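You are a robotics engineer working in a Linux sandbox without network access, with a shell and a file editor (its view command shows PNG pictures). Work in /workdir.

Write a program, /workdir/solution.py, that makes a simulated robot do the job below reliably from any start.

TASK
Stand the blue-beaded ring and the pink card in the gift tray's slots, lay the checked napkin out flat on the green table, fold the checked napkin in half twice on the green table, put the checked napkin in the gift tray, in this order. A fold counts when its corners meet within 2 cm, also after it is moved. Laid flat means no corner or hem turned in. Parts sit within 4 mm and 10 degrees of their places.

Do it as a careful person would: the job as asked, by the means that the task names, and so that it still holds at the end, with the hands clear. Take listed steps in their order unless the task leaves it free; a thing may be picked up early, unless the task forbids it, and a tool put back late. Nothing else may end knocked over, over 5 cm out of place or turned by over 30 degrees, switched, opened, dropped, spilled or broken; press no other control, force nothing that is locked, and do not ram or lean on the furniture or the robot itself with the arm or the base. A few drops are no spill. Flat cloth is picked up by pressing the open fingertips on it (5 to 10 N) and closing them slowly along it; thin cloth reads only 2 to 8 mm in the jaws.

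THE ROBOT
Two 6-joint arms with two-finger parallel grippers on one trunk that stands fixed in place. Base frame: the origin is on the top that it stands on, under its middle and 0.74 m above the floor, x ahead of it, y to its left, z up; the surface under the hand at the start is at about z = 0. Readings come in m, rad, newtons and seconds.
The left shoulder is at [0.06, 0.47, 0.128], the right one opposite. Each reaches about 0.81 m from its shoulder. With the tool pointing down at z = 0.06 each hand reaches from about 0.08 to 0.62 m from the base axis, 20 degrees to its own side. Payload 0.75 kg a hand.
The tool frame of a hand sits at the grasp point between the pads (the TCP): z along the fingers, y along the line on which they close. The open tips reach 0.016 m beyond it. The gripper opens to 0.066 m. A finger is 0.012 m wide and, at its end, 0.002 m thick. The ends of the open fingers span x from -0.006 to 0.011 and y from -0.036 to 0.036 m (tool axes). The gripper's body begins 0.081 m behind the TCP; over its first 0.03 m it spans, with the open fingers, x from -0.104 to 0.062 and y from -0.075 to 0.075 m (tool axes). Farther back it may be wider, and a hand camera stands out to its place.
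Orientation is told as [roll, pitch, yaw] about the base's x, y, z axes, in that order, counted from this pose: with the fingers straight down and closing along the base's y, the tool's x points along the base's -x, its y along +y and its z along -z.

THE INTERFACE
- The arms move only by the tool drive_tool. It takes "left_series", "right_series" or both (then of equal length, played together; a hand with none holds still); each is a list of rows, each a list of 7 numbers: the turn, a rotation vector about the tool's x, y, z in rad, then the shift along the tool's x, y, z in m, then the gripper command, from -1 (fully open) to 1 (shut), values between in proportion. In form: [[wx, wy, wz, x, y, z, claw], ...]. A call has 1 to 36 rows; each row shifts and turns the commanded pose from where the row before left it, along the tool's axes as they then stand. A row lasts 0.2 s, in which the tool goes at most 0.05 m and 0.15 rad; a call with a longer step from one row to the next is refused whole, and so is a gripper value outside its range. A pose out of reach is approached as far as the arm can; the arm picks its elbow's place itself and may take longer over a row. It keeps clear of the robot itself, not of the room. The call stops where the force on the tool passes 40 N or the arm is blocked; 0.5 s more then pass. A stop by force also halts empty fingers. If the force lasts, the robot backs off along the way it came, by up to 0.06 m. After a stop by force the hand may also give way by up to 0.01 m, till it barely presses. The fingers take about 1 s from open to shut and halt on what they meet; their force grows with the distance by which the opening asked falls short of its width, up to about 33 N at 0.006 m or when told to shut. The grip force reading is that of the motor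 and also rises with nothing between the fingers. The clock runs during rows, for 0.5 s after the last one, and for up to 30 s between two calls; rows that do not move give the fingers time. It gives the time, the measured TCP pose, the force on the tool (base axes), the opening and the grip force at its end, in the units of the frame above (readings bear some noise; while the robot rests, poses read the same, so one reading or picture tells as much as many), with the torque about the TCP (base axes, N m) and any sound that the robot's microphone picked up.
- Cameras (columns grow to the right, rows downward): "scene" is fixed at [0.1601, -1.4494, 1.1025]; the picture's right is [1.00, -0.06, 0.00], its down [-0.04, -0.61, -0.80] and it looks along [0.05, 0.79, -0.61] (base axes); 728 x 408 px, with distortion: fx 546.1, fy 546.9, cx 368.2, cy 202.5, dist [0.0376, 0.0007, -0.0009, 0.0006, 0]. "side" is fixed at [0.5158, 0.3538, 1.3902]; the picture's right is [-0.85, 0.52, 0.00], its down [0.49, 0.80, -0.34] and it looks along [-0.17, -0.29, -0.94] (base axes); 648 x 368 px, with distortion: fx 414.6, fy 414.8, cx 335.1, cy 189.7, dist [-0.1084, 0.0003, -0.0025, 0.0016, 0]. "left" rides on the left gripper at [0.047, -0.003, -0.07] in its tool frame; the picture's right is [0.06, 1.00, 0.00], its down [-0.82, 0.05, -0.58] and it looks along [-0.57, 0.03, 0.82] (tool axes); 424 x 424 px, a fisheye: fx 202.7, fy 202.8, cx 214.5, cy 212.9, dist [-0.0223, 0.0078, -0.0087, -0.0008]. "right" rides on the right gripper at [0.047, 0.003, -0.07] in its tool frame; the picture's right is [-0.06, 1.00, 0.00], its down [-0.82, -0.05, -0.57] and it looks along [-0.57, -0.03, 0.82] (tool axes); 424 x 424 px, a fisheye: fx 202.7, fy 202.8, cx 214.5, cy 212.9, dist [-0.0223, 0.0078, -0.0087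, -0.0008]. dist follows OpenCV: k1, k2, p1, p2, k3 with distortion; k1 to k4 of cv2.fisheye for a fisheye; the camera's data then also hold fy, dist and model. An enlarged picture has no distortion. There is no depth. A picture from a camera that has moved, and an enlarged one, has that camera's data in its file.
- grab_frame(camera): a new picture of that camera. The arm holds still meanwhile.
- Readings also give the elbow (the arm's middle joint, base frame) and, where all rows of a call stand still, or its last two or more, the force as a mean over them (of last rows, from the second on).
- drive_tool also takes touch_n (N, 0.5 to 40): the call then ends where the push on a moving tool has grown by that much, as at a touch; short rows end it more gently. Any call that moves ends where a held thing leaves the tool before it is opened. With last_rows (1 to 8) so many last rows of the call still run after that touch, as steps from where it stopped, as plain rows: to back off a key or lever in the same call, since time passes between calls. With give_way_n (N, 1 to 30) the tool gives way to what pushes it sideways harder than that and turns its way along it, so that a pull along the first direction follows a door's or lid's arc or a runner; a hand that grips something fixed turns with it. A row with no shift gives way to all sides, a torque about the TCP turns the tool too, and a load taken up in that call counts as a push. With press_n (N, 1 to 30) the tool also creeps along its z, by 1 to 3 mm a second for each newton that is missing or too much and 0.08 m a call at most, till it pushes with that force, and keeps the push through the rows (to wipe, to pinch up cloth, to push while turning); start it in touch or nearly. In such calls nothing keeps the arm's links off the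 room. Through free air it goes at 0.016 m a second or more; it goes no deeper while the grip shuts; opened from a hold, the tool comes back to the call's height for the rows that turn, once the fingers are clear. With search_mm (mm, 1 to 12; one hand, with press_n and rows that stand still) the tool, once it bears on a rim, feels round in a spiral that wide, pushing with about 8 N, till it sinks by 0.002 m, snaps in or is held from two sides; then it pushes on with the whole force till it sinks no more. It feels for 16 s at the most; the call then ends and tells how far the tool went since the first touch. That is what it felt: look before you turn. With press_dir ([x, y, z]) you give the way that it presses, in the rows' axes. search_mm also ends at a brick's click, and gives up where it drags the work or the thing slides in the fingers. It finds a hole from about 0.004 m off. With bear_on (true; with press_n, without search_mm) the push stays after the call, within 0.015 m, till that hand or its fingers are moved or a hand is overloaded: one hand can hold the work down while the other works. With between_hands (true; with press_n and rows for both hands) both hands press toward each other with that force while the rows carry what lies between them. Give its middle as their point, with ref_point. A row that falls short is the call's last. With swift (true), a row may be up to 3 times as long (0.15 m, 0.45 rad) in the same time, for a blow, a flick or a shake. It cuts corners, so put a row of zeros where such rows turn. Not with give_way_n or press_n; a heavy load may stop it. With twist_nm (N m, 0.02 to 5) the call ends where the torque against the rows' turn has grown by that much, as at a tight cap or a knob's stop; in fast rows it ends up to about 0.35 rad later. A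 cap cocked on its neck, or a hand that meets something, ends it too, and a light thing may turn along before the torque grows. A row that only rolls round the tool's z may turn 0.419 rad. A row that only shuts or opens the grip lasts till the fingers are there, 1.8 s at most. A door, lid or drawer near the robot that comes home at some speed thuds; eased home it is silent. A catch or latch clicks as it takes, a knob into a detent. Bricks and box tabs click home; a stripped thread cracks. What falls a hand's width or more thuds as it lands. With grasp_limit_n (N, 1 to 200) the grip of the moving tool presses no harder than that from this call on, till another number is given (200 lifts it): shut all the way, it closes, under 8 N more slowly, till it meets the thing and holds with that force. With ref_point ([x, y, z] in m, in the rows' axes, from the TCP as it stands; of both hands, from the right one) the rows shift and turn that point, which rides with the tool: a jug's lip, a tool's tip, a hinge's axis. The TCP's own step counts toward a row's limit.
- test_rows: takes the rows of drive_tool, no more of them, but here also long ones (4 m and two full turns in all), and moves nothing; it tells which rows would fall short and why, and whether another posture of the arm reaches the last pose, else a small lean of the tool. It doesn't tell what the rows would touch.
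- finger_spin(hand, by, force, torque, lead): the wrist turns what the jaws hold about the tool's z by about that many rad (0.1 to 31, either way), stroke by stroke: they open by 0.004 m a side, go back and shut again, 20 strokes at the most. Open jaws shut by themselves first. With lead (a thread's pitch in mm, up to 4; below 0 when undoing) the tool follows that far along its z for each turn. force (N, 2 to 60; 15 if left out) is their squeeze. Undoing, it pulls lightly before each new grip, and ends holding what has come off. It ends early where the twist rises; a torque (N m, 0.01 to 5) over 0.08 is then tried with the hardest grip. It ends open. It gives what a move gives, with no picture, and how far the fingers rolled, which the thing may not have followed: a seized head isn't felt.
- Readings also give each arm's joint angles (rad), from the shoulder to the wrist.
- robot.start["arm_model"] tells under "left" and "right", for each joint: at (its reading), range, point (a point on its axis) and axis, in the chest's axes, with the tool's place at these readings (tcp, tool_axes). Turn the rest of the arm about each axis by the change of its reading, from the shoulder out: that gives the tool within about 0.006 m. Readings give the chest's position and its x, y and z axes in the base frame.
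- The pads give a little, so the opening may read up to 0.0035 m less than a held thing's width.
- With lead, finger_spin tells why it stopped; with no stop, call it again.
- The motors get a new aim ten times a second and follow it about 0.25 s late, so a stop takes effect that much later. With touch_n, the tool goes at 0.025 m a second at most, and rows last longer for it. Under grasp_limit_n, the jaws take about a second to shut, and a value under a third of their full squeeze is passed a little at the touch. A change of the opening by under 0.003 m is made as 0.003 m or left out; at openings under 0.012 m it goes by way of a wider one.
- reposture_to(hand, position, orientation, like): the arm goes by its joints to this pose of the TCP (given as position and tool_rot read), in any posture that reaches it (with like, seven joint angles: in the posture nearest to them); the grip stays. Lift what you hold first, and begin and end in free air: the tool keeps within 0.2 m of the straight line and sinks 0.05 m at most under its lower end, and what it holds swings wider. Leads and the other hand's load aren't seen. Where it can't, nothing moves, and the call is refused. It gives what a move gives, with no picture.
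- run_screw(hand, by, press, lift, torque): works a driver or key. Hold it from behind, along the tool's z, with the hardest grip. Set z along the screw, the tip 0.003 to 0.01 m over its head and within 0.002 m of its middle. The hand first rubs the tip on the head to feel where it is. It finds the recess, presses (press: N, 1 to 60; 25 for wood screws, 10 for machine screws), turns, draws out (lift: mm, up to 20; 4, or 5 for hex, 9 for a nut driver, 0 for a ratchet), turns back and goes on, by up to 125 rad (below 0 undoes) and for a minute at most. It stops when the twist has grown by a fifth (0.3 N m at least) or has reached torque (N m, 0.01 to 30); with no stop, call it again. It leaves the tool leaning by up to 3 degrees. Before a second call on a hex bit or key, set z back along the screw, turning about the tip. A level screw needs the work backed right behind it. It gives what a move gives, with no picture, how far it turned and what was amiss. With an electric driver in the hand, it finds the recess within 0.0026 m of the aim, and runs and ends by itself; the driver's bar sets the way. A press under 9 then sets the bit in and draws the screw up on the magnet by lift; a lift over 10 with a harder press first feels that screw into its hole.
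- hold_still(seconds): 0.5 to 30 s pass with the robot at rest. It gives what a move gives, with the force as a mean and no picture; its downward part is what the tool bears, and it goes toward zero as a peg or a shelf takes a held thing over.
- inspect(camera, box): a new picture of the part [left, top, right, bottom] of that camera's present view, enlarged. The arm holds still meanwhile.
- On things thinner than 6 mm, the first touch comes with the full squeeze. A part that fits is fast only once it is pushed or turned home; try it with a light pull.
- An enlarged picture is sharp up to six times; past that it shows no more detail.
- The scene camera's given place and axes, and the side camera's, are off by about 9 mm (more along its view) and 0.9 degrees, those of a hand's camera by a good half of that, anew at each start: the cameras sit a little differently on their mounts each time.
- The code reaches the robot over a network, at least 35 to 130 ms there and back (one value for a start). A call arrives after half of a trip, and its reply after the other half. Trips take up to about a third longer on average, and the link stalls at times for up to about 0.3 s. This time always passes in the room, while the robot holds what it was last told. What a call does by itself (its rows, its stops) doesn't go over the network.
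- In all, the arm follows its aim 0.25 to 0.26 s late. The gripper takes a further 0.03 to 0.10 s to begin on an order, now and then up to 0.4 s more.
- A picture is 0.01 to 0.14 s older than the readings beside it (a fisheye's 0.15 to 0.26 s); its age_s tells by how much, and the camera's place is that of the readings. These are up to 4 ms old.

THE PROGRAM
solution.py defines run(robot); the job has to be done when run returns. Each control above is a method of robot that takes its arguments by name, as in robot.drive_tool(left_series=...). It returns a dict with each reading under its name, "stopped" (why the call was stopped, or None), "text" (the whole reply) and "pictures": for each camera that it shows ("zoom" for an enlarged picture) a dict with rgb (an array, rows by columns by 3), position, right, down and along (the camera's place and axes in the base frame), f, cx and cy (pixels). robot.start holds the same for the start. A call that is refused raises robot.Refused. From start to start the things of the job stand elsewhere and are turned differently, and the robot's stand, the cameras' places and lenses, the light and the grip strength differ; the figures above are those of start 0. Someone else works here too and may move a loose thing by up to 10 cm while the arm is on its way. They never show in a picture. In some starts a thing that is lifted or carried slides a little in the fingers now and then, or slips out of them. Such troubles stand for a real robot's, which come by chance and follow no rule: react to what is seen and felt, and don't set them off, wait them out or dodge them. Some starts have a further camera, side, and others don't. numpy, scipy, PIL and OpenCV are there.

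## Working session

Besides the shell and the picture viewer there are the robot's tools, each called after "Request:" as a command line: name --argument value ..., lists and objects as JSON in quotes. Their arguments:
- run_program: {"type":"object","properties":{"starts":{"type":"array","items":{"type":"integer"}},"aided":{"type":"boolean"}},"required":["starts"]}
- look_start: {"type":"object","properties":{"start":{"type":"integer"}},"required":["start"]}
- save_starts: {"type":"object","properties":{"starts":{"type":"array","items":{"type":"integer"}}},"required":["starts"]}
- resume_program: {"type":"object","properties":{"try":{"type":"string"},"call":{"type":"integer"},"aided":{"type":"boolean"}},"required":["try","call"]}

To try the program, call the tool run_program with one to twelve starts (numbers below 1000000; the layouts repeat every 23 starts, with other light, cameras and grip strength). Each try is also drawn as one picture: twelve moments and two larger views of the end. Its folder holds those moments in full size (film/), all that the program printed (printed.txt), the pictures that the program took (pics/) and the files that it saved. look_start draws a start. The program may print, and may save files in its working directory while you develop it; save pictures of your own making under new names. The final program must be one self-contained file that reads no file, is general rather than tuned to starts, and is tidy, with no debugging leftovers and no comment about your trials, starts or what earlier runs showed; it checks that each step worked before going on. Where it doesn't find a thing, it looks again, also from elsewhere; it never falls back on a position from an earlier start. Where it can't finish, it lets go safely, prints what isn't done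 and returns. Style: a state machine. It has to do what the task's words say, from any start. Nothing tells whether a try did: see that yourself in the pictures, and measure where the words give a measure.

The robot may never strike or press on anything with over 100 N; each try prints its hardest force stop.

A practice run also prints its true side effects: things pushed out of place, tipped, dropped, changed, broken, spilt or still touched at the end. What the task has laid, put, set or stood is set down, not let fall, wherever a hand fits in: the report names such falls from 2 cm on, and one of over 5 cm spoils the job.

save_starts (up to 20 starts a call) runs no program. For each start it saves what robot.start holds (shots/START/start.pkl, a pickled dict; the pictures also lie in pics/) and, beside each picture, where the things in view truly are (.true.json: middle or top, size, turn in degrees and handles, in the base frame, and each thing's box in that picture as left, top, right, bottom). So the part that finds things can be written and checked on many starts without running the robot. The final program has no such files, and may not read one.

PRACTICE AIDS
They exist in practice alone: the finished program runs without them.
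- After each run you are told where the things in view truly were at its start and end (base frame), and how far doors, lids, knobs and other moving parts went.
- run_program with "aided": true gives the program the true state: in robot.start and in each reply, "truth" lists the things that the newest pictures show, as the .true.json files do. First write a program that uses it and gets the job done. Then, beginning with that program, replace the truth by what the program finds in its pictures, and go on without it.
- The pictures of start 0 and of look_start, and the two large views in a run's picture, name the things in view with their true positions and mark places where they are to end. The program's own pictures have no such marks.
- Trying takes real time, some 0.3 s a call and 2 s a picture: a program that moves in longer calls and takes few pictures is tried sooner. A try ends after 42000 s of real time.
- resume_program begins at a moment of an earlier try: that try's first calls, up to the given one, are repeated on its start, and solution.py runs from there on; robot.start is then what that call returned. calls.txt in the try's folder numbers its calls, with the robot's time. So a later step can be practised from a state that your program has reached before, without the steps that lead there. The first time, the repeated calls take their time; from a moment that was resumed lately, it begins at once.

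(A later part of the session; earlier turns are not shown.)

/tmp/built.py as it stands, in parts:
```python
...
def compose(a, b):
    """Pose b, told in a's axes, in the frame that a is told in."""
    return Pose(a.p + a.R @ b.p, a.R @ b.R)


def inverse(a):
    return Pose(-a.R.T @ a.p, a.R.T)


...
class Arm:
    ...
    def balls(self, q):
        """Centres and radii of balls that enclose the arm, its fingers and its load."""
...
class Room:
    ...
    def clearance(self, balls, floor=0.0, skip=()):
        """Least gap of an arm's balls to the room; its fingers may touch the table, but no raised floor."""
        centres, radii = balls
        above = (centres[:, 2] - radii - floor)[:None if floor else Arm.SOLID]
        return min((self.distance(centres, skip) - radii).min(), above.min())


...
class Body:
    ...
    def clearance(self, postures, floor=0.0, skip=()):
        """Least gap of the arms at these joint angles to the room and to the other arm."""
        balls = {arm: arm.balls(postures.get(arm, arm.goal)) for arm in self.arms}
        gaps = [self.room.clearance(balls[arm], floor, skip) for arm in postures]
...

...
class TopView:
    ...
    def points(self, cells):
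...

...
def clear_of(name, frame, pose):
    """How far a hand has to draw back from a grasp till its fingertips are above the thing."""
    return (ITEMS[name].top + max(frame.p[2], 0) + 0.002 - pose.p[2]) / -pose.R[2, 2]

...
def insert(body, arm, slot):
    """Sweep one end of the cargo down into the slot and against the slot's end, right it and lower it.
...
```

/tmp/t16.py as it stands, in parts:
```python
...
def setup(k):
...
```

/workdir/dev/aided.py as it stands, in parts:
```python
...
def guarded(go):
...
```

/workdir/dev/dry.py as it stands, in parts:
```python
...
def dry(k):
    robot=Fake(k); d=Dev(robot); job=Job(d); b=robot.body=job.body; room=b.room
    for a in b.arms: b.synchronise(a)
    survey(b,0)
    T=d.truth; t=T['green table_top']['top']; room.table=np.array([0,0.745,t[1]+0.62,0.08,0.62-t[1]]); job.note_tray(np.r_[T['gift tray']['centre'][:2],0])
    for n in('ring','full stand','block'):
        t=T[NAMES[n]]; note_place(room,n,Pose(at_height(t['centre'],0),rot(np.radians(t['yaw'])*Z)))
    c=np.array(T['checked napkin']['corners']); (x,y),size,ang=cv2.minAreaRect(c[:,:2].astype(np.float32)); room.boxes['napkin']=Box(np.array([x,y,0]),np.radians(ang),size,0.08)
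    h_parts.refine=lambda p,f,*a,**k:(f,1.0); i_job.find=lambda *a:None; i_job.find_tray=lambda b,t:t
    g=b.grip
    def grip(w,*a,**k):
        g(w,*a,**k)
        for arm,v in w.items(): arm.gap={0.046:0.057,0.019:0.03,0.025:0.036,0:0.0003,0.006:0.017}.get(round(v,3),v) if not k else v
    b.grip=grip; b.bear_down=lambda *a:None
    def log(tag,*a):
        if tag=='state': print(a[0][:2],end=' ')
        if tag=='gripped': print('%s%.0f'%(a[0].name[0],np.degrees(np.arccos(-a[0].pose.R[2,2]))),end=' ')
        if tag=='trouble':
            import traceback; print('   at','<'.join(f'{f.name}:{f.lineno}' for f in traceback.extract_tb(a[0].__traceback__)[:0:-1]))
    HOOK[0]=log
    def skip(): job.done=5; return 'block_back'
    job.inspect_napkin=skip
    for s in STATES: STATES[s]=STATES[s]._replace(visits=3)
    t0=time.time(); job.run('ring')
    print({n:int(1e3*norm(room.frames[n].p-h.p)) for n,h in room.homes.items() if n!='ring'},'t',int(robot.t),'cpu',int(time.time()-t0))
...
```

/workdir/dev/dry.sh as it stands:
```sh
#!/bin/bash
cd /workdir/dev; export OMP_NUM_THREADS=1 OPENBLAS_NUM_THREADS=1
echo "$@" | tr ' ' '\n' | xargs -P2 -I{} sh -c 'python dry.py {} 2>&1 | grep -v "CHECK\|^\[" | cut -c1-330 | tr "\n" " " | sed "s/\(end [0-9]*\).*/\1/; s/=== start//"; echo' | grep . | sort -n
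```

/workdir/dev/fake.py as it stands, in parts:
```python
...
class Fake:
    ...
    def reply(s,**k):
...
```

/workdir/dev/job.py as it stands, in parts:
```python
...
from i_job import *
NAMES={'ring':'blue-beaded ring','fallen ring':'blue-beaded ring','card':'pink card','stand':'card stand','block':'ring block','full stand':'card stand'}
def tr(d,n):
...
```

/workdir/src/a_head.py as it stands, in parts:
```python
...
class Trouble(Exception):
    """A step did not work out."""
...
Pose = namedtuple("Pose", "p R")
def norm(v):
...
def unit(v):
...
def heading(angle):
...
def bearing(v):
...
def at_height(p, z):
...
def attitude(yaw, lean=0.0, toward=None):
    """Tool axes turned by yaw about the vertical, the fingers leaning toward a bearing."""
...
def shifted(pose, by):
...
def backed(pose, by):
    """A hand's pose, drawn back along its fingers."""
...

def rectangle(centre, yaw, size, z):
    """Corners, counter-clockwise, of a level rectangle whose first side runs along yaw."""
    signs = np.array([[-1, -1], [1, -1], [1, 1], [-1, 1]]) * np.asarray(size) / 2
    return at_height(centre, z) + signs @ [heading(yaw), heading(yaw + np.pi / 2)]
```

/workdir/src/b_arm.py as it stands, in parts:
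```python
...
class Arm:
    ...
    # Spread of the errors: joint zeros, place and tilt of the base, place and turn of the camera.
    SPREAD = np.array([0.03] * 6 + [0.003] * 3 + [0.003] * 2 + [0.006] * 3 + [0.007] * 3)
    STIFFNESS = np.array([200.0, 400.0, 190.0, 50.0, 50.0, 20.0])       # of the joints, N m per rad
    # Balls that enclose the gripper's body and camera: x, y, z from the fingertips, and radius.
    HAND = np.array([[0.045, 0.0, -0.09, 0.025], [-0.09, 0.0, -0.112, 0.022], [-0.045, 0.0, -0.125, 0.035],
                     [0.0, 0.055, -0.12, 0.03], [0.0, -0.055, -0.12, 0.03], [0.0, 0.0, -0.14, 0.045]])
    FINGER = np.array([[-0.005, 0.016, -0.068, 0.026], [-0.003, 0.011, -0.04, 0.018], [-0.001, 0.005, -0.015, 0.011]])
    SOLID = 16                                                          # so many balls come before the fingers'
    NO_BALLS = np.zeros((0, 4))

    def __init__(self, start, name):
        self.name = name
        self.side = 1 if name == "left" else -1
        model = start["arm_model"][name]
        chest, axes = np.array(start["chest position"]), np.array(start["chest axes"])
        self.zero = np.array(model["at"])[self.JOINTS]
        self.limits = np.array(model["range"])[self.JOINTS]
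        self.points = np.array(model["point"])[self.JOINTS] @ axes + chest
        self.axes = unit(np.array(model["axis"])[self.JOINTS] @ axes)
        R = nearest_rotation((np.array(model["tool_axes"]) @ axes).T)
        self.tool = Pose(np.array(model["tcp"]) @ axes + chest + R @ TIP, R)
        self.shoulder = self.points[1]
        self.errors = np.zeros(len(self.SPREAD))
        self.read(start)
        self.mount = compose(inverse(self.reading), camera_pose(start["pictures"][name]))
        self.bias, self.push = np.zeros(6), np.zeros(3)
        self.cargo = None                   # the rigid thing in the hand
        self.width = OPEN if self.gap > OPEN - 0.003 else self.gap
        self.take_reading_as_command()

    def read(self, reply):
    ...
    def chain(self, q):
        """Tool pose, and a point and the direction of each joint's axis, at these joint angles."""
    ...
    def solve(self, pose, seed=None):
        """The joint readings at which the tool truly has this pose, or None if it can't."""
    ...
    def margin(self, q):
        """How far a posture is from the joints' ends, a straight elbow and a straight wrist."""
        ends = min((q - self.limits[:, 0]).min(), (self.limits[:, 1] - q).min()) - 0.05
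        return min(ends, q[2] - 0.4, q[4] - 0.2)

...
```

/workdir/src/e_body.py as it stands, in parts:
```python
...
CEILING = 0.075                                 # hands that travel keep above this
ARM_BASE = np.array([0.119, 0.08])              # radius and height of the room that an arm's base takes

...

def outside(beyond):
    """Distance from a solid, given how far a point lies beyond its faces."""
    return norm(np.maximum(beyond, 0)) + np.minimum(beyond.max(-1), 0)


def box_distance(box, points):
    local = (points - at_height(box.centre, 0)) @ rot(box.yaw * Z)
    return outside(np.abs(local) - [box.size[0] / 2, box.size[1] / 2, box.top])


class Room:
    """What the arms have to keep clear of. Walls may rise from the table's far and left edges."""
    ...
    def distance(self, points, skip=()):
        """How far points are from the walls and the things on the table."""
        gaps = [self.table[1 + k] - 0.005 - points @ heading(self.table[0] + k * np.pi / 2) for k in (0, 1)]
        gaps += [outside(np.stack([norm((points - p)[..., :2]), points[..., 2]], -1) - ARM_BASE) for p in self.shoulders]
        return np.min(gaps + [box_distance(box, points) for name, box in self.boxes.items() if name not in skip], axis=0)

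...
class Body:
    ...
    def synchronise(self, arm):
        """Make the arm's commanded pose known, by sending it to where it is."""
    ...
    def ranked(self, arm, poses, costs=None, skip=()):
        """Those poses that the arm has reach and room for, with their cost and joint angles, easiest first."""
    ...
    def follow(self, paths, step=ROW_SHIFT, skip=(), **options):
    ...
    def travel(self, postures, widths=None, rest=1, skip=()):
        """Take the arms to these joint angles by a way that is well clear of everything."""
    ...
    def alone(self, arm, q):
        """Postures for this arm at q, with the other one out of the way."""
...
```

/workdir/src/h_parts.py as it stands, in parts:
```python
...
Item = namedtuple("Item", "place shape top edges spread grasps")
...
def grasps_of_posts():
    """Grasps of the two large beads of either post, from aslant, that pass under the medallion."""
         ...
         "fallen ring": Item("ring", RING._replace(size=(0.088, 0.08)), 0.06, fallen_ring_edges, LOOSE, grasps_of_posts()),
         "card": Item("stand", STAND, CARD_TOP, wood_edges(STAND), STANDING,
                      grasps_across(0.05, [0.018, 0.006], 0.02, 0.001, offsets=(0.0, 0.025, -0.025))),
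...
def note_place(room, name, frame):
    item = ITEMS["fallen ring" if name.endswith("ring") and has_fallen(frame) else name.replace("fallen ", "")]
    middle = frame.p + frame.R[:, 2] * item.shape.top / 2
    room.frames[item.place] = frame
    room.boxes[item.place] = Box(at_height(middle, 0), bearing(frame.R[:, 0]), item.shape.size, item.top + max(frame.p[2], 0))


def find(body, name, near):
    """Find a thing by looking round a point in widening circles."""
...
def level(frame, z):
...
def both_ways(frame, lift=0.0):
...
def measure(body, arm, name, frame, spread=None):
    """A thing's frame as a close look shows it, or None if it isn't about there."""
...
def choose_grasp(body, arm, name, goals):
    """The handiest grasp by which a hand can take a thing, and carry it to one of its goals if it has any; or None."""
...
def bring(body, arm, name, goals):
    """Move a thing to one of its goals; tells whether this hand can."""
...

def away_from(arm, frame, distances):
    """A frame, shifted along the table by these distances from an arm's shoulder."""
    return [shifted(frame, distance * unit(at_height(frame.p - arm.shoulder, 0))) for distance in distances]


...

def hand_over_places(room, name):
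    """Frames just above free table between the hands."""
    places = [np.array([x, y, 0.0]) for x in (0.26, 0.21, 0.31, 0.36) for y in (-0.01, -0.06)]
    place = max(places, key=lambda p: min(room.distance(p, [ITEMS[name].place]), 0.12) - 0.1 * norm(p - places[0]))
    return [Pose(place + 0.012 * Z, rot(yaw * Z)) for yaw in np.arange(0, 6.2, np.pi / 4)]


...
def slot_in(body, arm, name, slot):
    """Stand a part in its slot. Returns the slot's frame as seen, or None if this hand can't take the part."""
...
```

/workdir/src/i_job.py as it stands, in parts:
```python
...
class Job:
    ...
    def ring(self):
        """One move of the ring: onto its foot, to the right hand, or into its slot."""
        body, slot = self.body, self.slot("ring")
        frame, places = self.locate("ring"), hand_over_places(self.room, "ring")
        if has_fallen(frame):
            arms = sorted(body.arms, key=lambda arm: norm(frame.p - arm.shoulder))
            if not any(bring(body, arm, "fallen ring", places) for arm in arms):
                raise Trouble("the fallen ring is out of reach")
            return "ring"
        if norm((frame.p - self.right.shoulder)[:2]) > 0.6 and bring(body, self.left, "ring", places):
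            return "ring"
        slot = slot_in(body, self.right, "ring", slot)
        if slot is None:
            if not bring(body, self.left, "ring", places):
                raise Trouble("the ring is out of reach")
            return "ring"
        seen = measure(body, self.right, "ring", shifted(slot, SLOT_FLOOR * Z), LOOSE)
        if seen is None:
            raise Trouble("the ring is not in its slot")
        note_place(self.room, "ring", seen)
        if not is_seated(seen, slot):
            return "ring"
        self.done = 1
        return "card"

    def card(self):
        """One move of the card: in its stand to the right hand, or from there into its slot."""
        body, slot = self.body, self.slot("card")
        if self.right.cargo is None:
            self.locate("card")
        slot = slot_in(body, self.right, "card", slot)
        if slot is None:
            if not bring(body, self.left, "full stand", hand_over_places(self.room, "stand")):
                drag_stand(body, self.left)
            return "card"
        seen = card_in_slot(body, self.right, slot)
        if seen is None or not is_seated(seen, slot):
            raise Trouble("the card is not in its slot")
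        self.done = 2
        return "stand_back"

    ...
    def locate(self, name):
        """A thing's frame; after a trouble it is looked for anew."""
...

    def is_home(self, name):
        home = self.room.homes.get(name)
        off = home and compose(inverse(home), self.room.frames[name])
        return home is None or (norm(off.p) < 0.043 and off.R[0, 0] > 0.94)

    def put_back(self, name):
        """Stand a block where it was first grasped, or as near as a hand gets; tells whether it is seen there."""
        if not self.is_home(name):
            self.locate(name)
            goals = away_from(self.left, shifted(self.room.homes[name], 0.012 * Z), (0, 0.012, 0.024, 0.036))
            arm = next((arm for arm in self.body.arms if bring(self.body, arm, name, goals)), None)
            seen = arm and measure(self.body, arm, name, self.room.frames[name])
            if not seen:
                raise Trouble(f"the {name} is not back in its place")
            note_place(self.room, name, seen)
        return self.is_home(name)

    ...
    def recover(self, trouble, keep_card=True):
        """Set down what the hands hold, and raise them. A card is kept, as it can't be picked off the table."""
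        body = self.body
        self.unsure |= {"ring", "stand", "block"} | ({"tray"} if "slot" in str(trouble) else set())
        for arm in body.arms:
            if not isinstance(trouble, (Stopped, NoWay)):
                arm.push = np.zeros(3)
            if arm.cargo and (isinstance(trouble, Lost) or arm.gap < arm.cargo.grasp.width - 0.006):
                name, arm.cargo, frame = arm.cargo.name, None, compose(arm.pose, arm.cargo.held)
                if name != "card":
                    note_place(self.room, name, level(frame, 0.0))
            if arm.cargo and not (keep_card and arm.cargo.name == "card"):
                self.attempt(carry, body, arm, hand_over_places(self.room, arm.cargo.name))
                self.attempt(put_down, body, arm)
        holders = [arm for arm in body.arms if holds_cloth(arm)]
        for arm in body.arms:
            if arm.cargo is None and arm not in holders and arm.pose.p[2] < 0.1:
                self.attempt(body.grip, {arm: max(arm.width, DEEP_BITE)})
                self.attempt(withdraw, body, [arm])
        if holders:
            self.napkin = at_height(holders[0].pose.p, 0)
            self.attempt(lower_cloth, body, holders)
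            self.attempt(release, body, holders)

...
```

```bash
cd /workdir && python - <<'EOF'
import re
def sub(path,old,new,count=1):
    s=open(path).read(); assert old in s,(path,old); open(path,'w').write(s.replace(old,new,count))
sub('src/e_body.py','''def outside(beyond):
    """Distance from a solid, given how far a point lies beyond its faces."""
    return norm(np.maximum(beyond, 0)) + np.minimum(beyond.max(-1), 0)


''','')
sub('src/a_head.py','''def rectangle(''','''def outside(beyond):
    """Distance from a solid, given how far a point lies beyond its faces."""
    return norm(np.maximum(beyond, 0)) + np.minimum(beyond.max(-1), 0)


def drum_distance(centre, size, points):
    """Distance from an upright drum of some radius and height."""
    return outside(np.stack([norm((points - centre)[..., :2]), points[..., 2]], -1) - size)


def rectangle(''')
sub('src/e_body.py','''[outside(np.stack([norm((points - p)[..., :2]), points[..., 2]], -1) - ARM_BASE) for p in self.shoulders]''','''[drum_distance(shoulder, ARM_BASE, points) for shoulder in self.shoulders]''')
sub('src/e_body.py','ARM_BASE = np.array([0.119, 0.08])  ','ARM_BASE = np.array([0.1, 0.08])    ')
sub('src/b_arm.py','''    NO_BALLS = np.zeros((0, 4))
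''','''    NO_BALLS = np.zeros((0, 4))
    # The robot keeps these balls of the hand out of a drum of this radius and height round the arm's base.
    ENVELOPE = np.array([[x, side * y, z, radius] for side in (1, -1) for x, y, z, radius in (
        (-0.006, 0.034, -0.054, 0.023), (-0.067, 0.028, -0.117, 0.022), (0.029, 0.038, -0.102, 0.024))])
    DRUM = np.array([0.117, 0.083])
''')
sub('src/b_arm.py','''        self.cargo = None ''','''        self.berth = 0.008                  # that the hand gives the drum
        self.cargo = None ''')
sub('src/b_arm.py','''        """How far a posture is from the joints' ends, a straight elbow and a straight wrist."""
        ends = min((q - self.limits[:, 0]).min(), (self.limits[:, 1] - q).min()) - 0.05
        return min(ends, q[2] - 0.4, q[4] - 0.2)''','''        """How far a posture is from the joints' ends, a straight elbow, a straight wrist and the arm's base."""
        ends = min((q - self.limits[:, 0]).min(), (self.limits[:, 1] - q).min()) - 0.05
        p, R = self.chain(q)[0]
        base = drum_distance(self.shoulder, self.DRUM, p + self.ENVELOPE[:, :3] @ R.T) - self.ENVELOPE[:, 3]
        return min(ends, q[2] - 0.4, q[4] - 0.2, 20 * (base.min() - self.berth))''')
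sub('src/e_body.py','''                    arm.push = np.zeros(3)
                    self.synchronise(arm)
''','''                    arm.push = np.zeros(3)
                    arm.berth += 0.005 * ("the robot's body" in reply["text"])
                    self.synchronise(arm)
''')
s=open('src/h_parts.py').read()
a=s.index('def away_from('); b=s.index('def hand_over_places')
s=s[:a]+'''def nudge_stand(body, arm):
    """Push the stand along its own length, out from beside an arm's base."""
    room, skip = body.room, ["stand", "napkin"]
    frame = room.frames["stand"]
    for way in sorted(both_ways(frame), key=lambda way: way.R[:, 0] @ (arm.shoulder - way.p)):
        along, end = way.R[:, 0], shifted(frame, 0.05 * way.R[:, 0])
        if room.distance(rectangle(end.p, bearing(along), STAND.size, 0.0), skip).min() < 0.005:
            continue
        rear = at_height(frame.p - (STAND.size[0] / 2 + 0.018) * along, 0.012)
        toward = bearing(along + unit(at_height(arm.shoulder - rear, 0)))
        arm.width, width = 0.0, arm.width
        choices = body.ranked(arm, [Pose(rear, attitude(bearing(along) + turn, lean, toward))
                                    for turn in (np.pi / 2, -np.pi / 2) for lean in (0.5, 0.65, 0.8)], skip=skip)
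        arm.width = width
        for _, start, _ in choices:
            path = [start, shifted(start, 0.065 * along), shifted(start, 0.05 * along)]
            path = [backed(start, 0.1), *path, backed(path[-1], 0.1)]
            postures = [arm.solve(pose) for pose in path]
            if all(q is not None for q in postures):
                body.travel(body.alone(arm, postures[0]), widths={arm: 0.0})
                room.homes.setdefault("stand", frame)
                body.follow({arm: path[1:]}, step=0.008, free=False, skip=skip)
                return find(body, "full stand", end.p)
    raise Trouble("the card is out of reach")


def places_near(frame):
    """Frames just above the table, at this one and then a little off it."""
    shifts = [0 * X] + [radius * heading(angle) for radius in (0.012, 0.024, 0.034) for angle in np.arange(8) * np.pi / 4]
    return [shifted(frame, shift + 0.012 * Z) for shift in shifts]


'''+s[b:]
s=s.replace('"fallen ring"','"ring\'s post"').replace('name.replace("fallen ", "")','KIND')
open('src/h_parts.py','w').write(s)
EOF
grep -n "ring's post\|KIND\|endswith\|fallen" src/h_parts.py src/i_job.py
```

```text
src/h_parts.py:38:def fallen_ring_edges(picture, camera):
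src/h_parts.py:45:         "ring's post": Item("ring", RING._replace(size=(0.088, 0.08)), 0.06, fallen_ring_edges, LOOSE, grasps_of_posts()),
src/h_parts.py:95:def has_fallen(frame):
src/h_parts.py:100:    item = ITEMS["ring's post" if name.endswith("ring") and has_fallen(frame) else KIND]
src/h_parts.py:118:            if name == "ring" and not has_fallen(frame):
src/h_parts.py:146:    picture = body.zoom(arm, frame.p + frame.R[:, 2] * (item.top - 0.02 if name == "ring's post" else item.shape.top - 0.01), 0.065)
src/h_parts.py:149:    return seen if agreeing > (0.3 if name == "ring's post" else 0.45) else None
src/h_parts.py:158:    ring = name.endswith("ring")
src/h_parts.py:273:    body.move({arm: backed(arm.aim, clear_of(KIND, frame, arm.aim) + 0.025)}, step=0.012,
src/i_job.py:88:        if has_fallen(frame):
src/i_job.py:90:            if not any(bring(body, arm, "fallen ring", places) for arm in arms):
src/i_job.py:91:                raise Trouble("the fallen ring is out of reach")
```

```bash
cd /workdir && python - <<'EOF'
def sub(path,old,new,count=1):
    s=open(path).read(); assert old in s,(path,old); open(path,'w').write(s.replace(old,new,count))
s=open('src/h_parts.py').read()
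s=s.replace('"ring\'s post"','"fallen ring"').replace('KIND','name.replace("fallen ", "")')
open('src/h_parts.py','w').write(s)
sub('src/h_parts.py','''         "card": Item(''','''         "cornered ring": Item("ring", RING, RING.top, ring_edges, STANDING, grasps_of_posts()),
         "card": Item(''')
s=open('src/i_job.py').read()
a=s.index('        if norm((frame.p - self.right.shoulder)[:2]) > 0.6'); b=s.index('        seen = measure(body, self.right, "ring"')
s=s[:a]+'''        slot = None if self.is_far(frame) else slot_in(body, self.right, "ring", slot)
        if slot is None:
            if not any(bring(body, self.left, name, places) for name in ("ring", "cornered ring")):
                raise Trouble("the ring is out of reach")
            return "ring"
'''+s[b:]
open('src/i_job.py','w').write(s)
sub('src/i_job.py','''        if self.right.cargo is None:
            self.locate("card")
        slot = slot_in(body, self.right, "card", slot)
''','''        far = self.right.cargo is None and self.is_far(self.locate("card"))
        slot = None if far else slot_in(body, self.right, "card", slot)
''')
sub('src/i_job.py','drag_stand','nudge_stand')
sub('src/i_job.py','''    def is_home(''','''    def is_far(self, frame):
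        """Whether a thing is better brought nearer than taken by the right hand where it stands."""
        return norm((frame.p - self.right.shoulder)[:2]) > 0.6

    def is_home(''')
sub('src/i_job.py','away_from(self.left, shifted(self.room.homes[name], 0.012 * Z), (0, 0.012, 0.024, 0.036))','places_near(self.room.homes[name])')
sub('dev/job.py',"NAMES={'ring'","NAMES={'cornered ring':'blue-beaded ring','ring'")
sub('dev/dry.py',"i_job.find=lambda *a:None;","i_job.find=lambda *a:None; h_parts.find=lambda b,n,p: note_place(room,n,Pose(p,room.frames['stand'].R));")
EOF
time dev/dry.sh $(seq 0 22)
```

```text
 0 ri r13 ca l0 ca r4 st l4 cl l13 cl in bl l9 All done. {'stand': 0, 'block': 0} t 161 cpu 18 
/workdir/dev/dry.py:22: RuntimeWarning: invalid value encountered in arccos   if tag=='gripped': print('%s%.0f'%(a[0].name[0],np.degrees(np.arccos(-a[0].pose.R[2,2]))),end=' ')  11 ri lnan ri r4 ca l4 ca r4 st l0 cl in bl All done. {'stand': 0} t 154 cpu 9 
/workdir/dev/dry.py:22: RuntimeWarning: invalid value encountered in arccos   if tag=='gripped': print('%s%.0f'%(a[0].name[0],np.degrees(np.arccos(-a[0].pose.R[2,2]))),end=' ')  3 ri lnan ri r4 ca l17 ca r4 st l17 cl in bl All done. {'stand': 0} t 144 cpu 15 
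 1 ri l4 ri r4 ca l4 ca r4 st l4 cl in bl All done. {'stand': 0} t 151 cpu 7 
 2 ri l17 ri r4 ca l4 ca r4 st l4 cl in bl All done. {'stand': 0} t 148 cpu 13 
 4 ri l9 ri r4 ca l4 ca r4 st l0 cl l13 cl in bl l9 All done. {'stand': 0, 'block': 0} t 169 cpu 14 
 5 ri l4 ri r4 ca l0 ca r4 st l4 cl in bl All done. {'stand': 0} t 145 cpu 14 
 6 ri l13 ri r4 ca l13 ca r4 st l9 cl in bl All done. {'stand': 0} t 151 cpu 10 
 7 ri l0 ri r4 ca l13 ca r4 st l9 cl in bl All done. {'stand': 0} t 141 cpu 10 
 8 ri l17 ri r4 ca l4 ca r4 st l4 cl in bl All done. {'stand': 12} t 155 cpu 14 
 9 ri l17 ri r4 ca l4 ca r4 st l4 cl in bl All done. {'stand': 0} t 145 cpu 8 
 10 ri l17 ri r4 ca l13 ca r4 st l9 cl in bl All done. {'stand': 0} t 152 cpu 12 
 12 ri l0 ri r4 ca l21 ca r4 st l21 cl l4 cl in bl l4 All done. {'stand': 0, 'block': 0} t 173 cpu 19 
 13 ri r9 ca l4 ca r4 st l4 cl in bl All done. {'stand': 0} t 134 cpu 7 
 14 ri l9 ri r4 ca l4 ca r4 st l4 cl in bl All done. {'stand': 0} t 149 cpu 11 
 15 ri l4 ri r4 ca l4 ca r4 st l4 cl in bl All done. {'stand': 0} t 142 cpu 8 
 16 ri l4 ri r4 ca ca l13 ca r4 st l17 cl in bl All done. {'stand': 33} t 158 cpu 15 
 17 ri l0 ri r4 ca l4 ca r4 st l4 cl l4 cl in bl l4 All done. {'stand': 0, 'block': 0} t 171 cpu 11 
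 18 ri l34 ri r4 ca l17 ca r4 st l13 cl l13 cl in bl l13 All done. {'stand': 0, 'block': 0} t 174 cpu 18 
 19 ri r21 ca l4 ca r4 st l4 cl l4 cl in bl l4 All done. {'stand': 0, 'block': 0} t 156 cpu 10 
 20 ri l0 ri r4 ca ca l17 ca r4 st l4 cl l4 cl in bl l4 All done. {'stand': 33, 'block': 0} t 181 cpu 18 
 21 ri l0 ri r4 ca ca ca l9 Not done: stand the card in its slot; lay the napkin out flat; fold the napkin twice; put the napkin in the tray; put the stand back. {'stand': 419} t 119 cpu 6 
 22 ri l0 ri r4 ca l4 ca r4 st l0 cl l4 cl in bl l4 All done. {'stand': 0, 'block': 0} t 178 cpu 9 
real	2m41.254s
user	5m10.847s
sys	0m4.284s
```

```bash
cd /workdir/dev && cat > /tmp/t21.py <<'EOF'
import sys; sys.path[:0]=['/workdir','/workdir/dev','/workdir/src','/tmp']
from t16 import *
for k in (16,20,21,8,12):
    job,b,room=setup(k); L=b.left
    for n in('stand','block','napkin'): print(k,n,room.boxes[n].centre.round(3),np.degrees(room.boxes[n].yaw).round(),np.round(room.boxes[n].size,3),norm((room.boxes[n].centre-L.shoulder)[:2]).round(3))
    room.boxes.pop('ring'); name='full stand'
    item=ITEMS[name]; frame=room.frames[item.place]; skip=[item.place,'napkin','bed']; res=[]
    L.berth=-1
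    for g in item.grasps:
        pose=compose(frame,g.pose); L.width=g.opening; r=[]
        for by in(0,clear_of(name,frame,pose)+0.025):
            q=L.solve(backed(pose,by)); r.append(-1 if q is None else room.clearance(L.balls(q),skip=skip))
            if q is not None and by==0:
                p,R=L.chain(q)[0]; base=(drum_distance(L.shoulder,L.DRUM,p+L.ENVELOPE[:,:3]@R.T)-L.ENVELOPE[:,3]).min()
        if min(r)>-1: res.append((min(min(r)+0.005,base),r,base,g,pose))
    res.sort(key=lambda x:-x[0])
    for m,r,base,g,pose in res[:4]: print('  ',np.round(r,4),'base %.4f'%base,round(g.awkward,2),g.pose.p.round(3),'lean',np.degrees(np.arccos(-pose.R[2,2])).round())
EOF
python /tmp/t21.py | grep -v CHECK
```

```text
16 stand [0.181 0.416 0.   ] -123.0 [0.099 0.031] 0.132
16 block [0.21  0.275 0.   ] -90.0 [0.099 0.037] 0.246
16 napkin [0.41  0.366 0.   ] 33.0 [0.2   0.125] 0.365
   [ 0.0023 -0.013 ] base -0.0134 2.34 [-0.025 -0.     0.01 ] lean 34.0
   [-0.0001  0.0043] base -0.0152 2.04 [-0.026 -0.     0.01 ] lean 30.0
   [-0.0027  0.0174] base -0.0169 1.78 [-0.027 -0.     0.01 ] lean 26.0
   [-0.0053  0.027 ] base -0.0187 1.58 [-0.027 -0.     0.01 ] lean 21.0
20 stand [0.186 0.387 0.   ] -125.0 [0.099 0.031] 0.151
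20 block [0.258 0.202 0.   ] -109.0 [0.099 0.037] 0.333
20 napkin [0.433 0.382 0.   ] 86.0 [0.152 0.218] 0.383
   [0.01   0.0031] base -0.0049 2.68 [-0.025 -0.     0.011] lean 39.0
   [-0.0109  0.0627] base -0.0060 3.99 [ 0.024 -0.     0.012] lean 52.0
   [0.0081 0.0199] base -0.0061 2.34 [-0.025 -0.     0.01 ] lean 34.0
   [-0.0005  0.0587] base -0.0070 3.51 [ 0.024 -0.     0.012] lean 47.0
21 stand [0.201 0.405 0.   ] -114.0 [0.099 0.031] 0.155
21 block [0.21  0.275 0.   ] -90.0 [0.099 0.037] 0.246
21 napkin [0.399 0.422 0.   ] 22.0 [0.198 0.135] 0.342
   [-0.002   0.0568] base 0.0001 3.51 [ 0.024 -0.     0.012] lean 47.0
   [0.0015 0.0582] base -0.0009 3.08 [ 0.025 -0.     0.011] lean 43.0
   [0.0038 0.0552] base -0.0021 2.68 [ 0.025 -0.     0.011] lean 39.0
   [0.0022 0.057 ] base -0.0026 4.89 [0.024 0.    0.012] lean 52.0
8 stand [0.244 0.39  0.   ] -93.0 [0.099 0.031] 0.201
8 block [0.21  0.275 0.   ] -90.0 [0.099 0.037] 0.246
8 napkin [0.351 0.333 0.   ] 67.0 [0.192 0.168] 0.322
   [0.0296 0.059 ] base 0.0372 0.38 [-0.003 -0.     0.01 ] lean 21.0
   [0.0361 0.0494] base 0.0346 0.21 [-0.002 -0.     0.009] lean 17.0
   [0.0284 0.0469] base 0.0328 0.51 [-0.002  0.     0.009] lean 17.0
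   [0.0275 0.0494] base 0.0368 1.18 [ 0.031 -0.     0.009] lean 4.0
12 stand [0.199 0.443 0.   ] -73.0 [0.099 0.031] 0.141
12 block [0.252 0.222 0.   ] -103.0 [0.099 0.037] 0.314
12 napkin [0.476 0.325 0.   ] 40.0 [0.188 0.155] 0.44
   [0.0146 0.06  ] base 0.0154 4.34 [0.024 0.    0.012] lean 47.0
   [0.0135 0.0701] base 0.0142 2.04 [ 0.026 -0.     0.01 ] lean 30.0
   [0.0213 0.0685] base 0.0132 3.82 [0.025 0.    0.011] lean 43.0
   [0.0077 0.0512] base 0.0175 4.89 [0.024 0.    0.012] lean 52.0
```

```bash
cd /workdir && python - <<'EOF'
s=open('src/h_parts.py').read()
a=s.index('def nudge_stand('); b=s.index('def places_near')
s=s[:a]+'''def plan_nudge(body, arm):
    """Poses of the shut fingers, in the stand's frame, that push it along its length to where it can be grasped."""
    room, frame, width = body.room, body.room.frames["stand"], arm.width
    try:
        for distance, sense in itertools.product((0.04, 0.06, 0.08), (1, -1)):
            note_place(room, "full stand", shifted(frame, sense * (distance - 0.015) * frame.R[:, 0]))
            end = rectangle(frame.p + sense * distance * frame.R[:, 0], bearing(frame.R[:, 0]), STAND.size, 0.0)
            if room.distance(end, ["stand", "napkin"]).min() < 0.01 or not choose_grasp(body, arm, "full stand", []):
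                continue
            arm.width, rear = 0.0, 0.012 * Z - sense * (STAND.size[0] / 2 + 0.016) * X
            toward = bearing(sense * X + unit(at_height(arm.shoulder - frame.p, 0)) @ frame.R)
            starts = [compose(frame, Pose(rear, attitude(yaw, lean, toward)))
                      for yaw in (np.pi / 2, -np.pi / 2) for lean in (0.45, 0.6, 0.75)]
            for _, start, q in body.ranked(arm, starts, skip=["stand", "napkin"]):
                last = shifted(start, sense * distance * frame.R[:, 0])
                path = [backed(start, 0.09), start, shifted(last, sense * 0.012 * frame.R[:, 0]), last, backed(last, 0.09)]
                if all(body.ranked(arm, [pose], skip=["stand", "napkin"]) for pose in path):
                    return [compose(inverse(frame), pose) for pose in path], sense * distance * frame.R[:, 0]
        raise Trouble("the card is out of reach")
    finally:
        arm.width = width
        note_place(room, "full stand", frame)


def nudge_stand(body, arm):
    """Push the stand out from beside an arm's base."""
    room, (path, shift) = body.room, plan_nudge(body, arm)
    body.travel(body.alone(arm, arm.solve(compose(room.frames["stand"], path[0]))), widths={arm: 0.0})
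    frame = measure(body, arm, "full stand", room.frames["stand"])
    if frame is None:
        raise Trouble("the stand is not where it was")
    room.homes.setdefault("stand", level(frame, 0.0))
    body.follow({arm: [compose(level(frame, 0.0), pose) for pose in path]}, step=0.008, free=False, skip=["stand", "napkin"])
    note_place(room, "full stand", shifted(frame, shift))
    find(body, "full stand", frame.p + shift)


'''+s[b:]
s=s.replace('''"""Poses of the shut fingers, in the stand's frame, that push it along its length to where it can be grasped."""''','''"""Poses of the shut fingers, in the stand's frame, that push it lengthwise to where it can be grasped; and its shift."""''')
open('src/h_parts.py','w').write(s)
EOF
sed -i 's/np.arccos(-a\[0\].pose.R\[2,2\])/np.arccos(min(1,-a[0].pose.R[2,2]))/' dev/dry.py dev/job.py; time dev/dry.sh 16 20 21 12
```

```text
 12 ri l0 ri r4 ca l21 ca r4 st l21 cl l4 cl in bl l4 All done. {'stand': 0, 'block': 0} t 173 cpu 20 
 16 ri l4 ri r4 ca ca l13 ca r4 st l13 cl in bl All done. {'stand': 33} t 159 cpu 19 
 20 ri l0 ri r4 ca ca l17 ca r4 st l9 cl l4 cl in bl l4 All done. {'stand': 33, 'block': 0} t 182 cpu 28 
 21 ri l0 ri r4 ca ca l9 ca r4 st l9 cl in bl All done. {'stand': 33} t 167 cpu 20 
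real	0m52.220s
user	1m32.956s
sys	0m0.746s
```

```bash
cd /workdir && cat > solution.py <<'EOF'
import sys; sys.path.insert(0,'/workdir/dev')
from job import *
run=guarded(whole)
EOF
```

```text
(no output)
```

Request:
run_program --starts '[16,18,6,13]' --aided true

```text
start 16: the program ran to its end; ended at 264 s after 127 calls; force stops 0; side effects: none; picture: runs/030_start16/film.png
truly, at the start (base frame, m): blue-beaded ring middle [0.129, 0.232, 0.038], turned -4.0 degrees; pink card middle [0.18, 0.417, 0.038], turned -123.0 degrees; checked napkin middle [0.391, 0.37, 0.023], its own corners [[0.298, 0.409, 0.031], [0.341, 0.32, 0.001], [0.354, 0.296, 0.045], [0.473, 0.469, 0.001]], 24% lying open; green table top [0.33, 0.005, 0.0], turned -90.0 degrees; gift tray top [0.305, -0.33, 0.005], turned -90.0 degrees; gift tray middle [0.33, -0.33, 0.016], turned -90.0 degrees; ring block middle [0.21, 0.275, 0.015], turned -90.0 degrees; card stand middle [0.181, 0.416, 0.013], turned -123.0 degrees; fretwork pane middle [0.142, -0.7, 0.053], turned 0.0 degrees; fretwork pane middle [0.142, -0.75, 0.053], turned 0.0 degrees; pink votive middle [0.28, -0.85, 0.03], turned -90.0 degrees; pane block middle [0.142, -0.775, 0.013], turned -90.0 degrees; fretwork pane middle [0.142, -0.8, 0.053], turned 0.0 degrees
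truly, at the end (base frame, m): blue-beaded ring middle [0.129, 0.232, 0.038], turned -4.0 degrees; pink card middle [0.18, 0.417, 0.038], turned -123.0 degrees; checked napkin middle [0.391, 0.37, 0.023], its own corners [[0.298, 0.409, 0.031], [0.341, 0.32, 0.001], [0.354, 0.296, 0.045], [0.473, 0.469, 0.001]], 24% lying open; green table top [0.33, 0.005, 0.0], turned -90.0 degrees; gift tray top [0.305, -0.33, 0.005], turned -90.0 degrees; gift tray middle [0.33, -0.33, 0.016], turned -90.0 degrees; card stand middle [0.181, 0.416, 0.013], turned -123.0 degrees; ring block middle [0.21, 0.275, 0.015], turned -90.0 degrees; fretwork pane middle [0.142, -0.7, 0.053], turned 0.0 degrees; fretwork pane middle [0.142, -0.75, 0.053], turned 0.0 degrees

start 18: the program ran to its end; ended at 291 s after 171 calls; force stops 0; side effects: none; picture: runs/030_start18/film.png
truly, at the start (base frame, m): blue-beaded ring middle [0.115, 0.335, 0.038], turned -174.0 degrees; pink card middle [0.235, 0.383, 0.038], turned -79.0 degrees; checked napkin middle [0.355, 0.204, 0.019], its own corners [[0.243, 0.252, 0.004], [0.309, 0.145, 0.001], [0.301, 0.096, 0.001], [0.473, 0.299, 0.005]], 29% lying open; green table top [0.33, -0.045, 0.0], turned -90.0 degrees; gift tray top [0.305, -0.38, 0.005], turned -90.0 degrees; card stand middle [0.236, 0.384, 0.013], turned -79.0 degrees; ring block middle [0.21, 0.225, 0.015], turned -90.0 degrees; gift tray middle [0.33, -0.38, 0.016], turned -90.0 degrees
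truly, at the end (base frame, m): blue-beaded ring middle [0.261, -0.063, 0.038], turned -179.0 degrees; pink card middle [0.235, 0.383, 0.038], turned -79.0 degrees; checked napkin middle [0.355, 0.204, 0.019], its own corners [[0.243, 0.252, 0.004], [0.309, 0.145, 0.001], [0.301, 0.096, 0.001], [0.473, 0.299, 0.005]], 29% lying open; green table top [0.33, -0.045, 0.0], turned -90.0 degrees; gift tray top [0.305, -0.38, 0.005], turned -90.0 degrees; gift tray middle [0.33, -0.38, 0.016], turned -90.0 degrees; card stand middle [0.236, 0.384, 0.013], turned -79.0 degrees; ring block middle [0.21, 0.225, 0.015], turned -90.0 degrees; fretwork pane middle [0.142, -0.75, 0.053], turned 0.0 degrees

start 6: the program ran to its end; ended at 223 s after 111 calls; force stops 0; side effects: none; picture: runs/030_start6/film.png
truly, at the start (base frame, m): blue-beaded ring middle [0.127, 0.292, 0.038], turned 159.0 degrees; pink card middle [0.236, 0.428, 0.038], turned -68.0 degrees; checked napkin middle [0.408, 0.293, 0.024], its own corners [[0.302, 0.297, 0.009], [0.389, 0.221, 0.001], [0.391, 0.221, 0.019], [0.433, 0.418, 0.003]], 19% lying open; green table top [0.33, 0.005, 0.0], turned -90.0 degrees; gift tray top [0.305, -0.33, 0.005], turned -90.0 degrees; card stand middle [0.237, 0.429, 0.013], turned -68.0 degrees; ring block middle [0.21, 0.275, 0.015], turned -90.0 degrees; gift tray middle [0.33, -0.33, 0.016], turned -90.0 degrees
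truly, at the end (base frame, m): blue-beaded ring middle [0.127, 0.292, 0.038], turned 159.0 degrees; pink card middle [0.236, 0.428, 0.038], turned -68.0 degrees; checked napkin middle [0.408, 0.293, 0.024], its own corners [[0.302, 0.297, 0.009], [0.389, 0.221, 0.001], [0.391, 0.221, 0.019], [0.433, 0.418, 0.003]], 19% lying open; green table top [0.33, 0.005, 0.0], turned -90.0 degrees; gift tray top [0.305, -0.33, 0.005], turned -90.0 degrees; card stand middle [0.237, 0.429, 0.013], turned -68.0 degrees; gift tray middle [0.33, -0.33, 0.016], turned -90.0 degrees; ring block middle [0.21, 0.275, 0.015], turned -90.0 degrees; fretwork pane middle [0.142, -0.7, 0.053], turned 0.0 degrees; fretwork pane middle [0.142, -0.75, 0.053], turned 0.0 degrees

start 13: the program ran to its end; ended at 984 s after 217 calls; force stops 0; side effects: none; picture: runs/030_start13/film.png
truly, at the start (base frame, m): blue-beaded ring middle [0.105, 0.123, 0.038], turned 71.0 degrees; pink card middle [0.221, 0.31, 0.038], turned -123.0 degrees; checked napkin middle [0.398, 0.346, 0.023], its own corners [[0.303, 0.371, 0.016], [0.363, 0.281, 0.001], [0.351, 0.29, 0.002], [0.479, 0.46, 0.001]], 21% lying open; green table top [0.33, 0.005, 0.0], turned -90.0 degrees; gift tray top [0.305, -0.33, 0.005], turned -90.0 degrees; card stand middle [0.222, 0.31, 0.013], turned -123.0 degrees; ring block middle [0.087, 0.204, 0.015], turned -108.0 degrees; gift tray middle [0.33, -0.33, 0.016], turned -90.0 degrees
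truly, at the end (base frame, m): blue-beaded ring middle [0.105, 0.123, 0.038], turned 71.0 degrees; pink card middle [0.221, 0.31, 0.038], turned -123.0 degrees; checked napkin middle [0.398, 0.346, 0.023], its own corners [[0.303, 0.371, 0.016], [0.363, 0.281, 0.001], [0.351, 0.29, 0.002], [0.479, 0.46, 0.001]], 21% lying open; green table top [0.33, 0.005, 0.0], turned -90.0 degrees; gift tray top [0.305, -0.33, 0.005], turned -90.0 degrees; gift tray middle [0.33, -0.33, 0.016], turned -90.0 degrees; card stand middle [0.222, 0.31, 0.013], turned -123.0 degrees; ring block middle [0.087, 0.204, 0.015], turned -108.0 degrees
```

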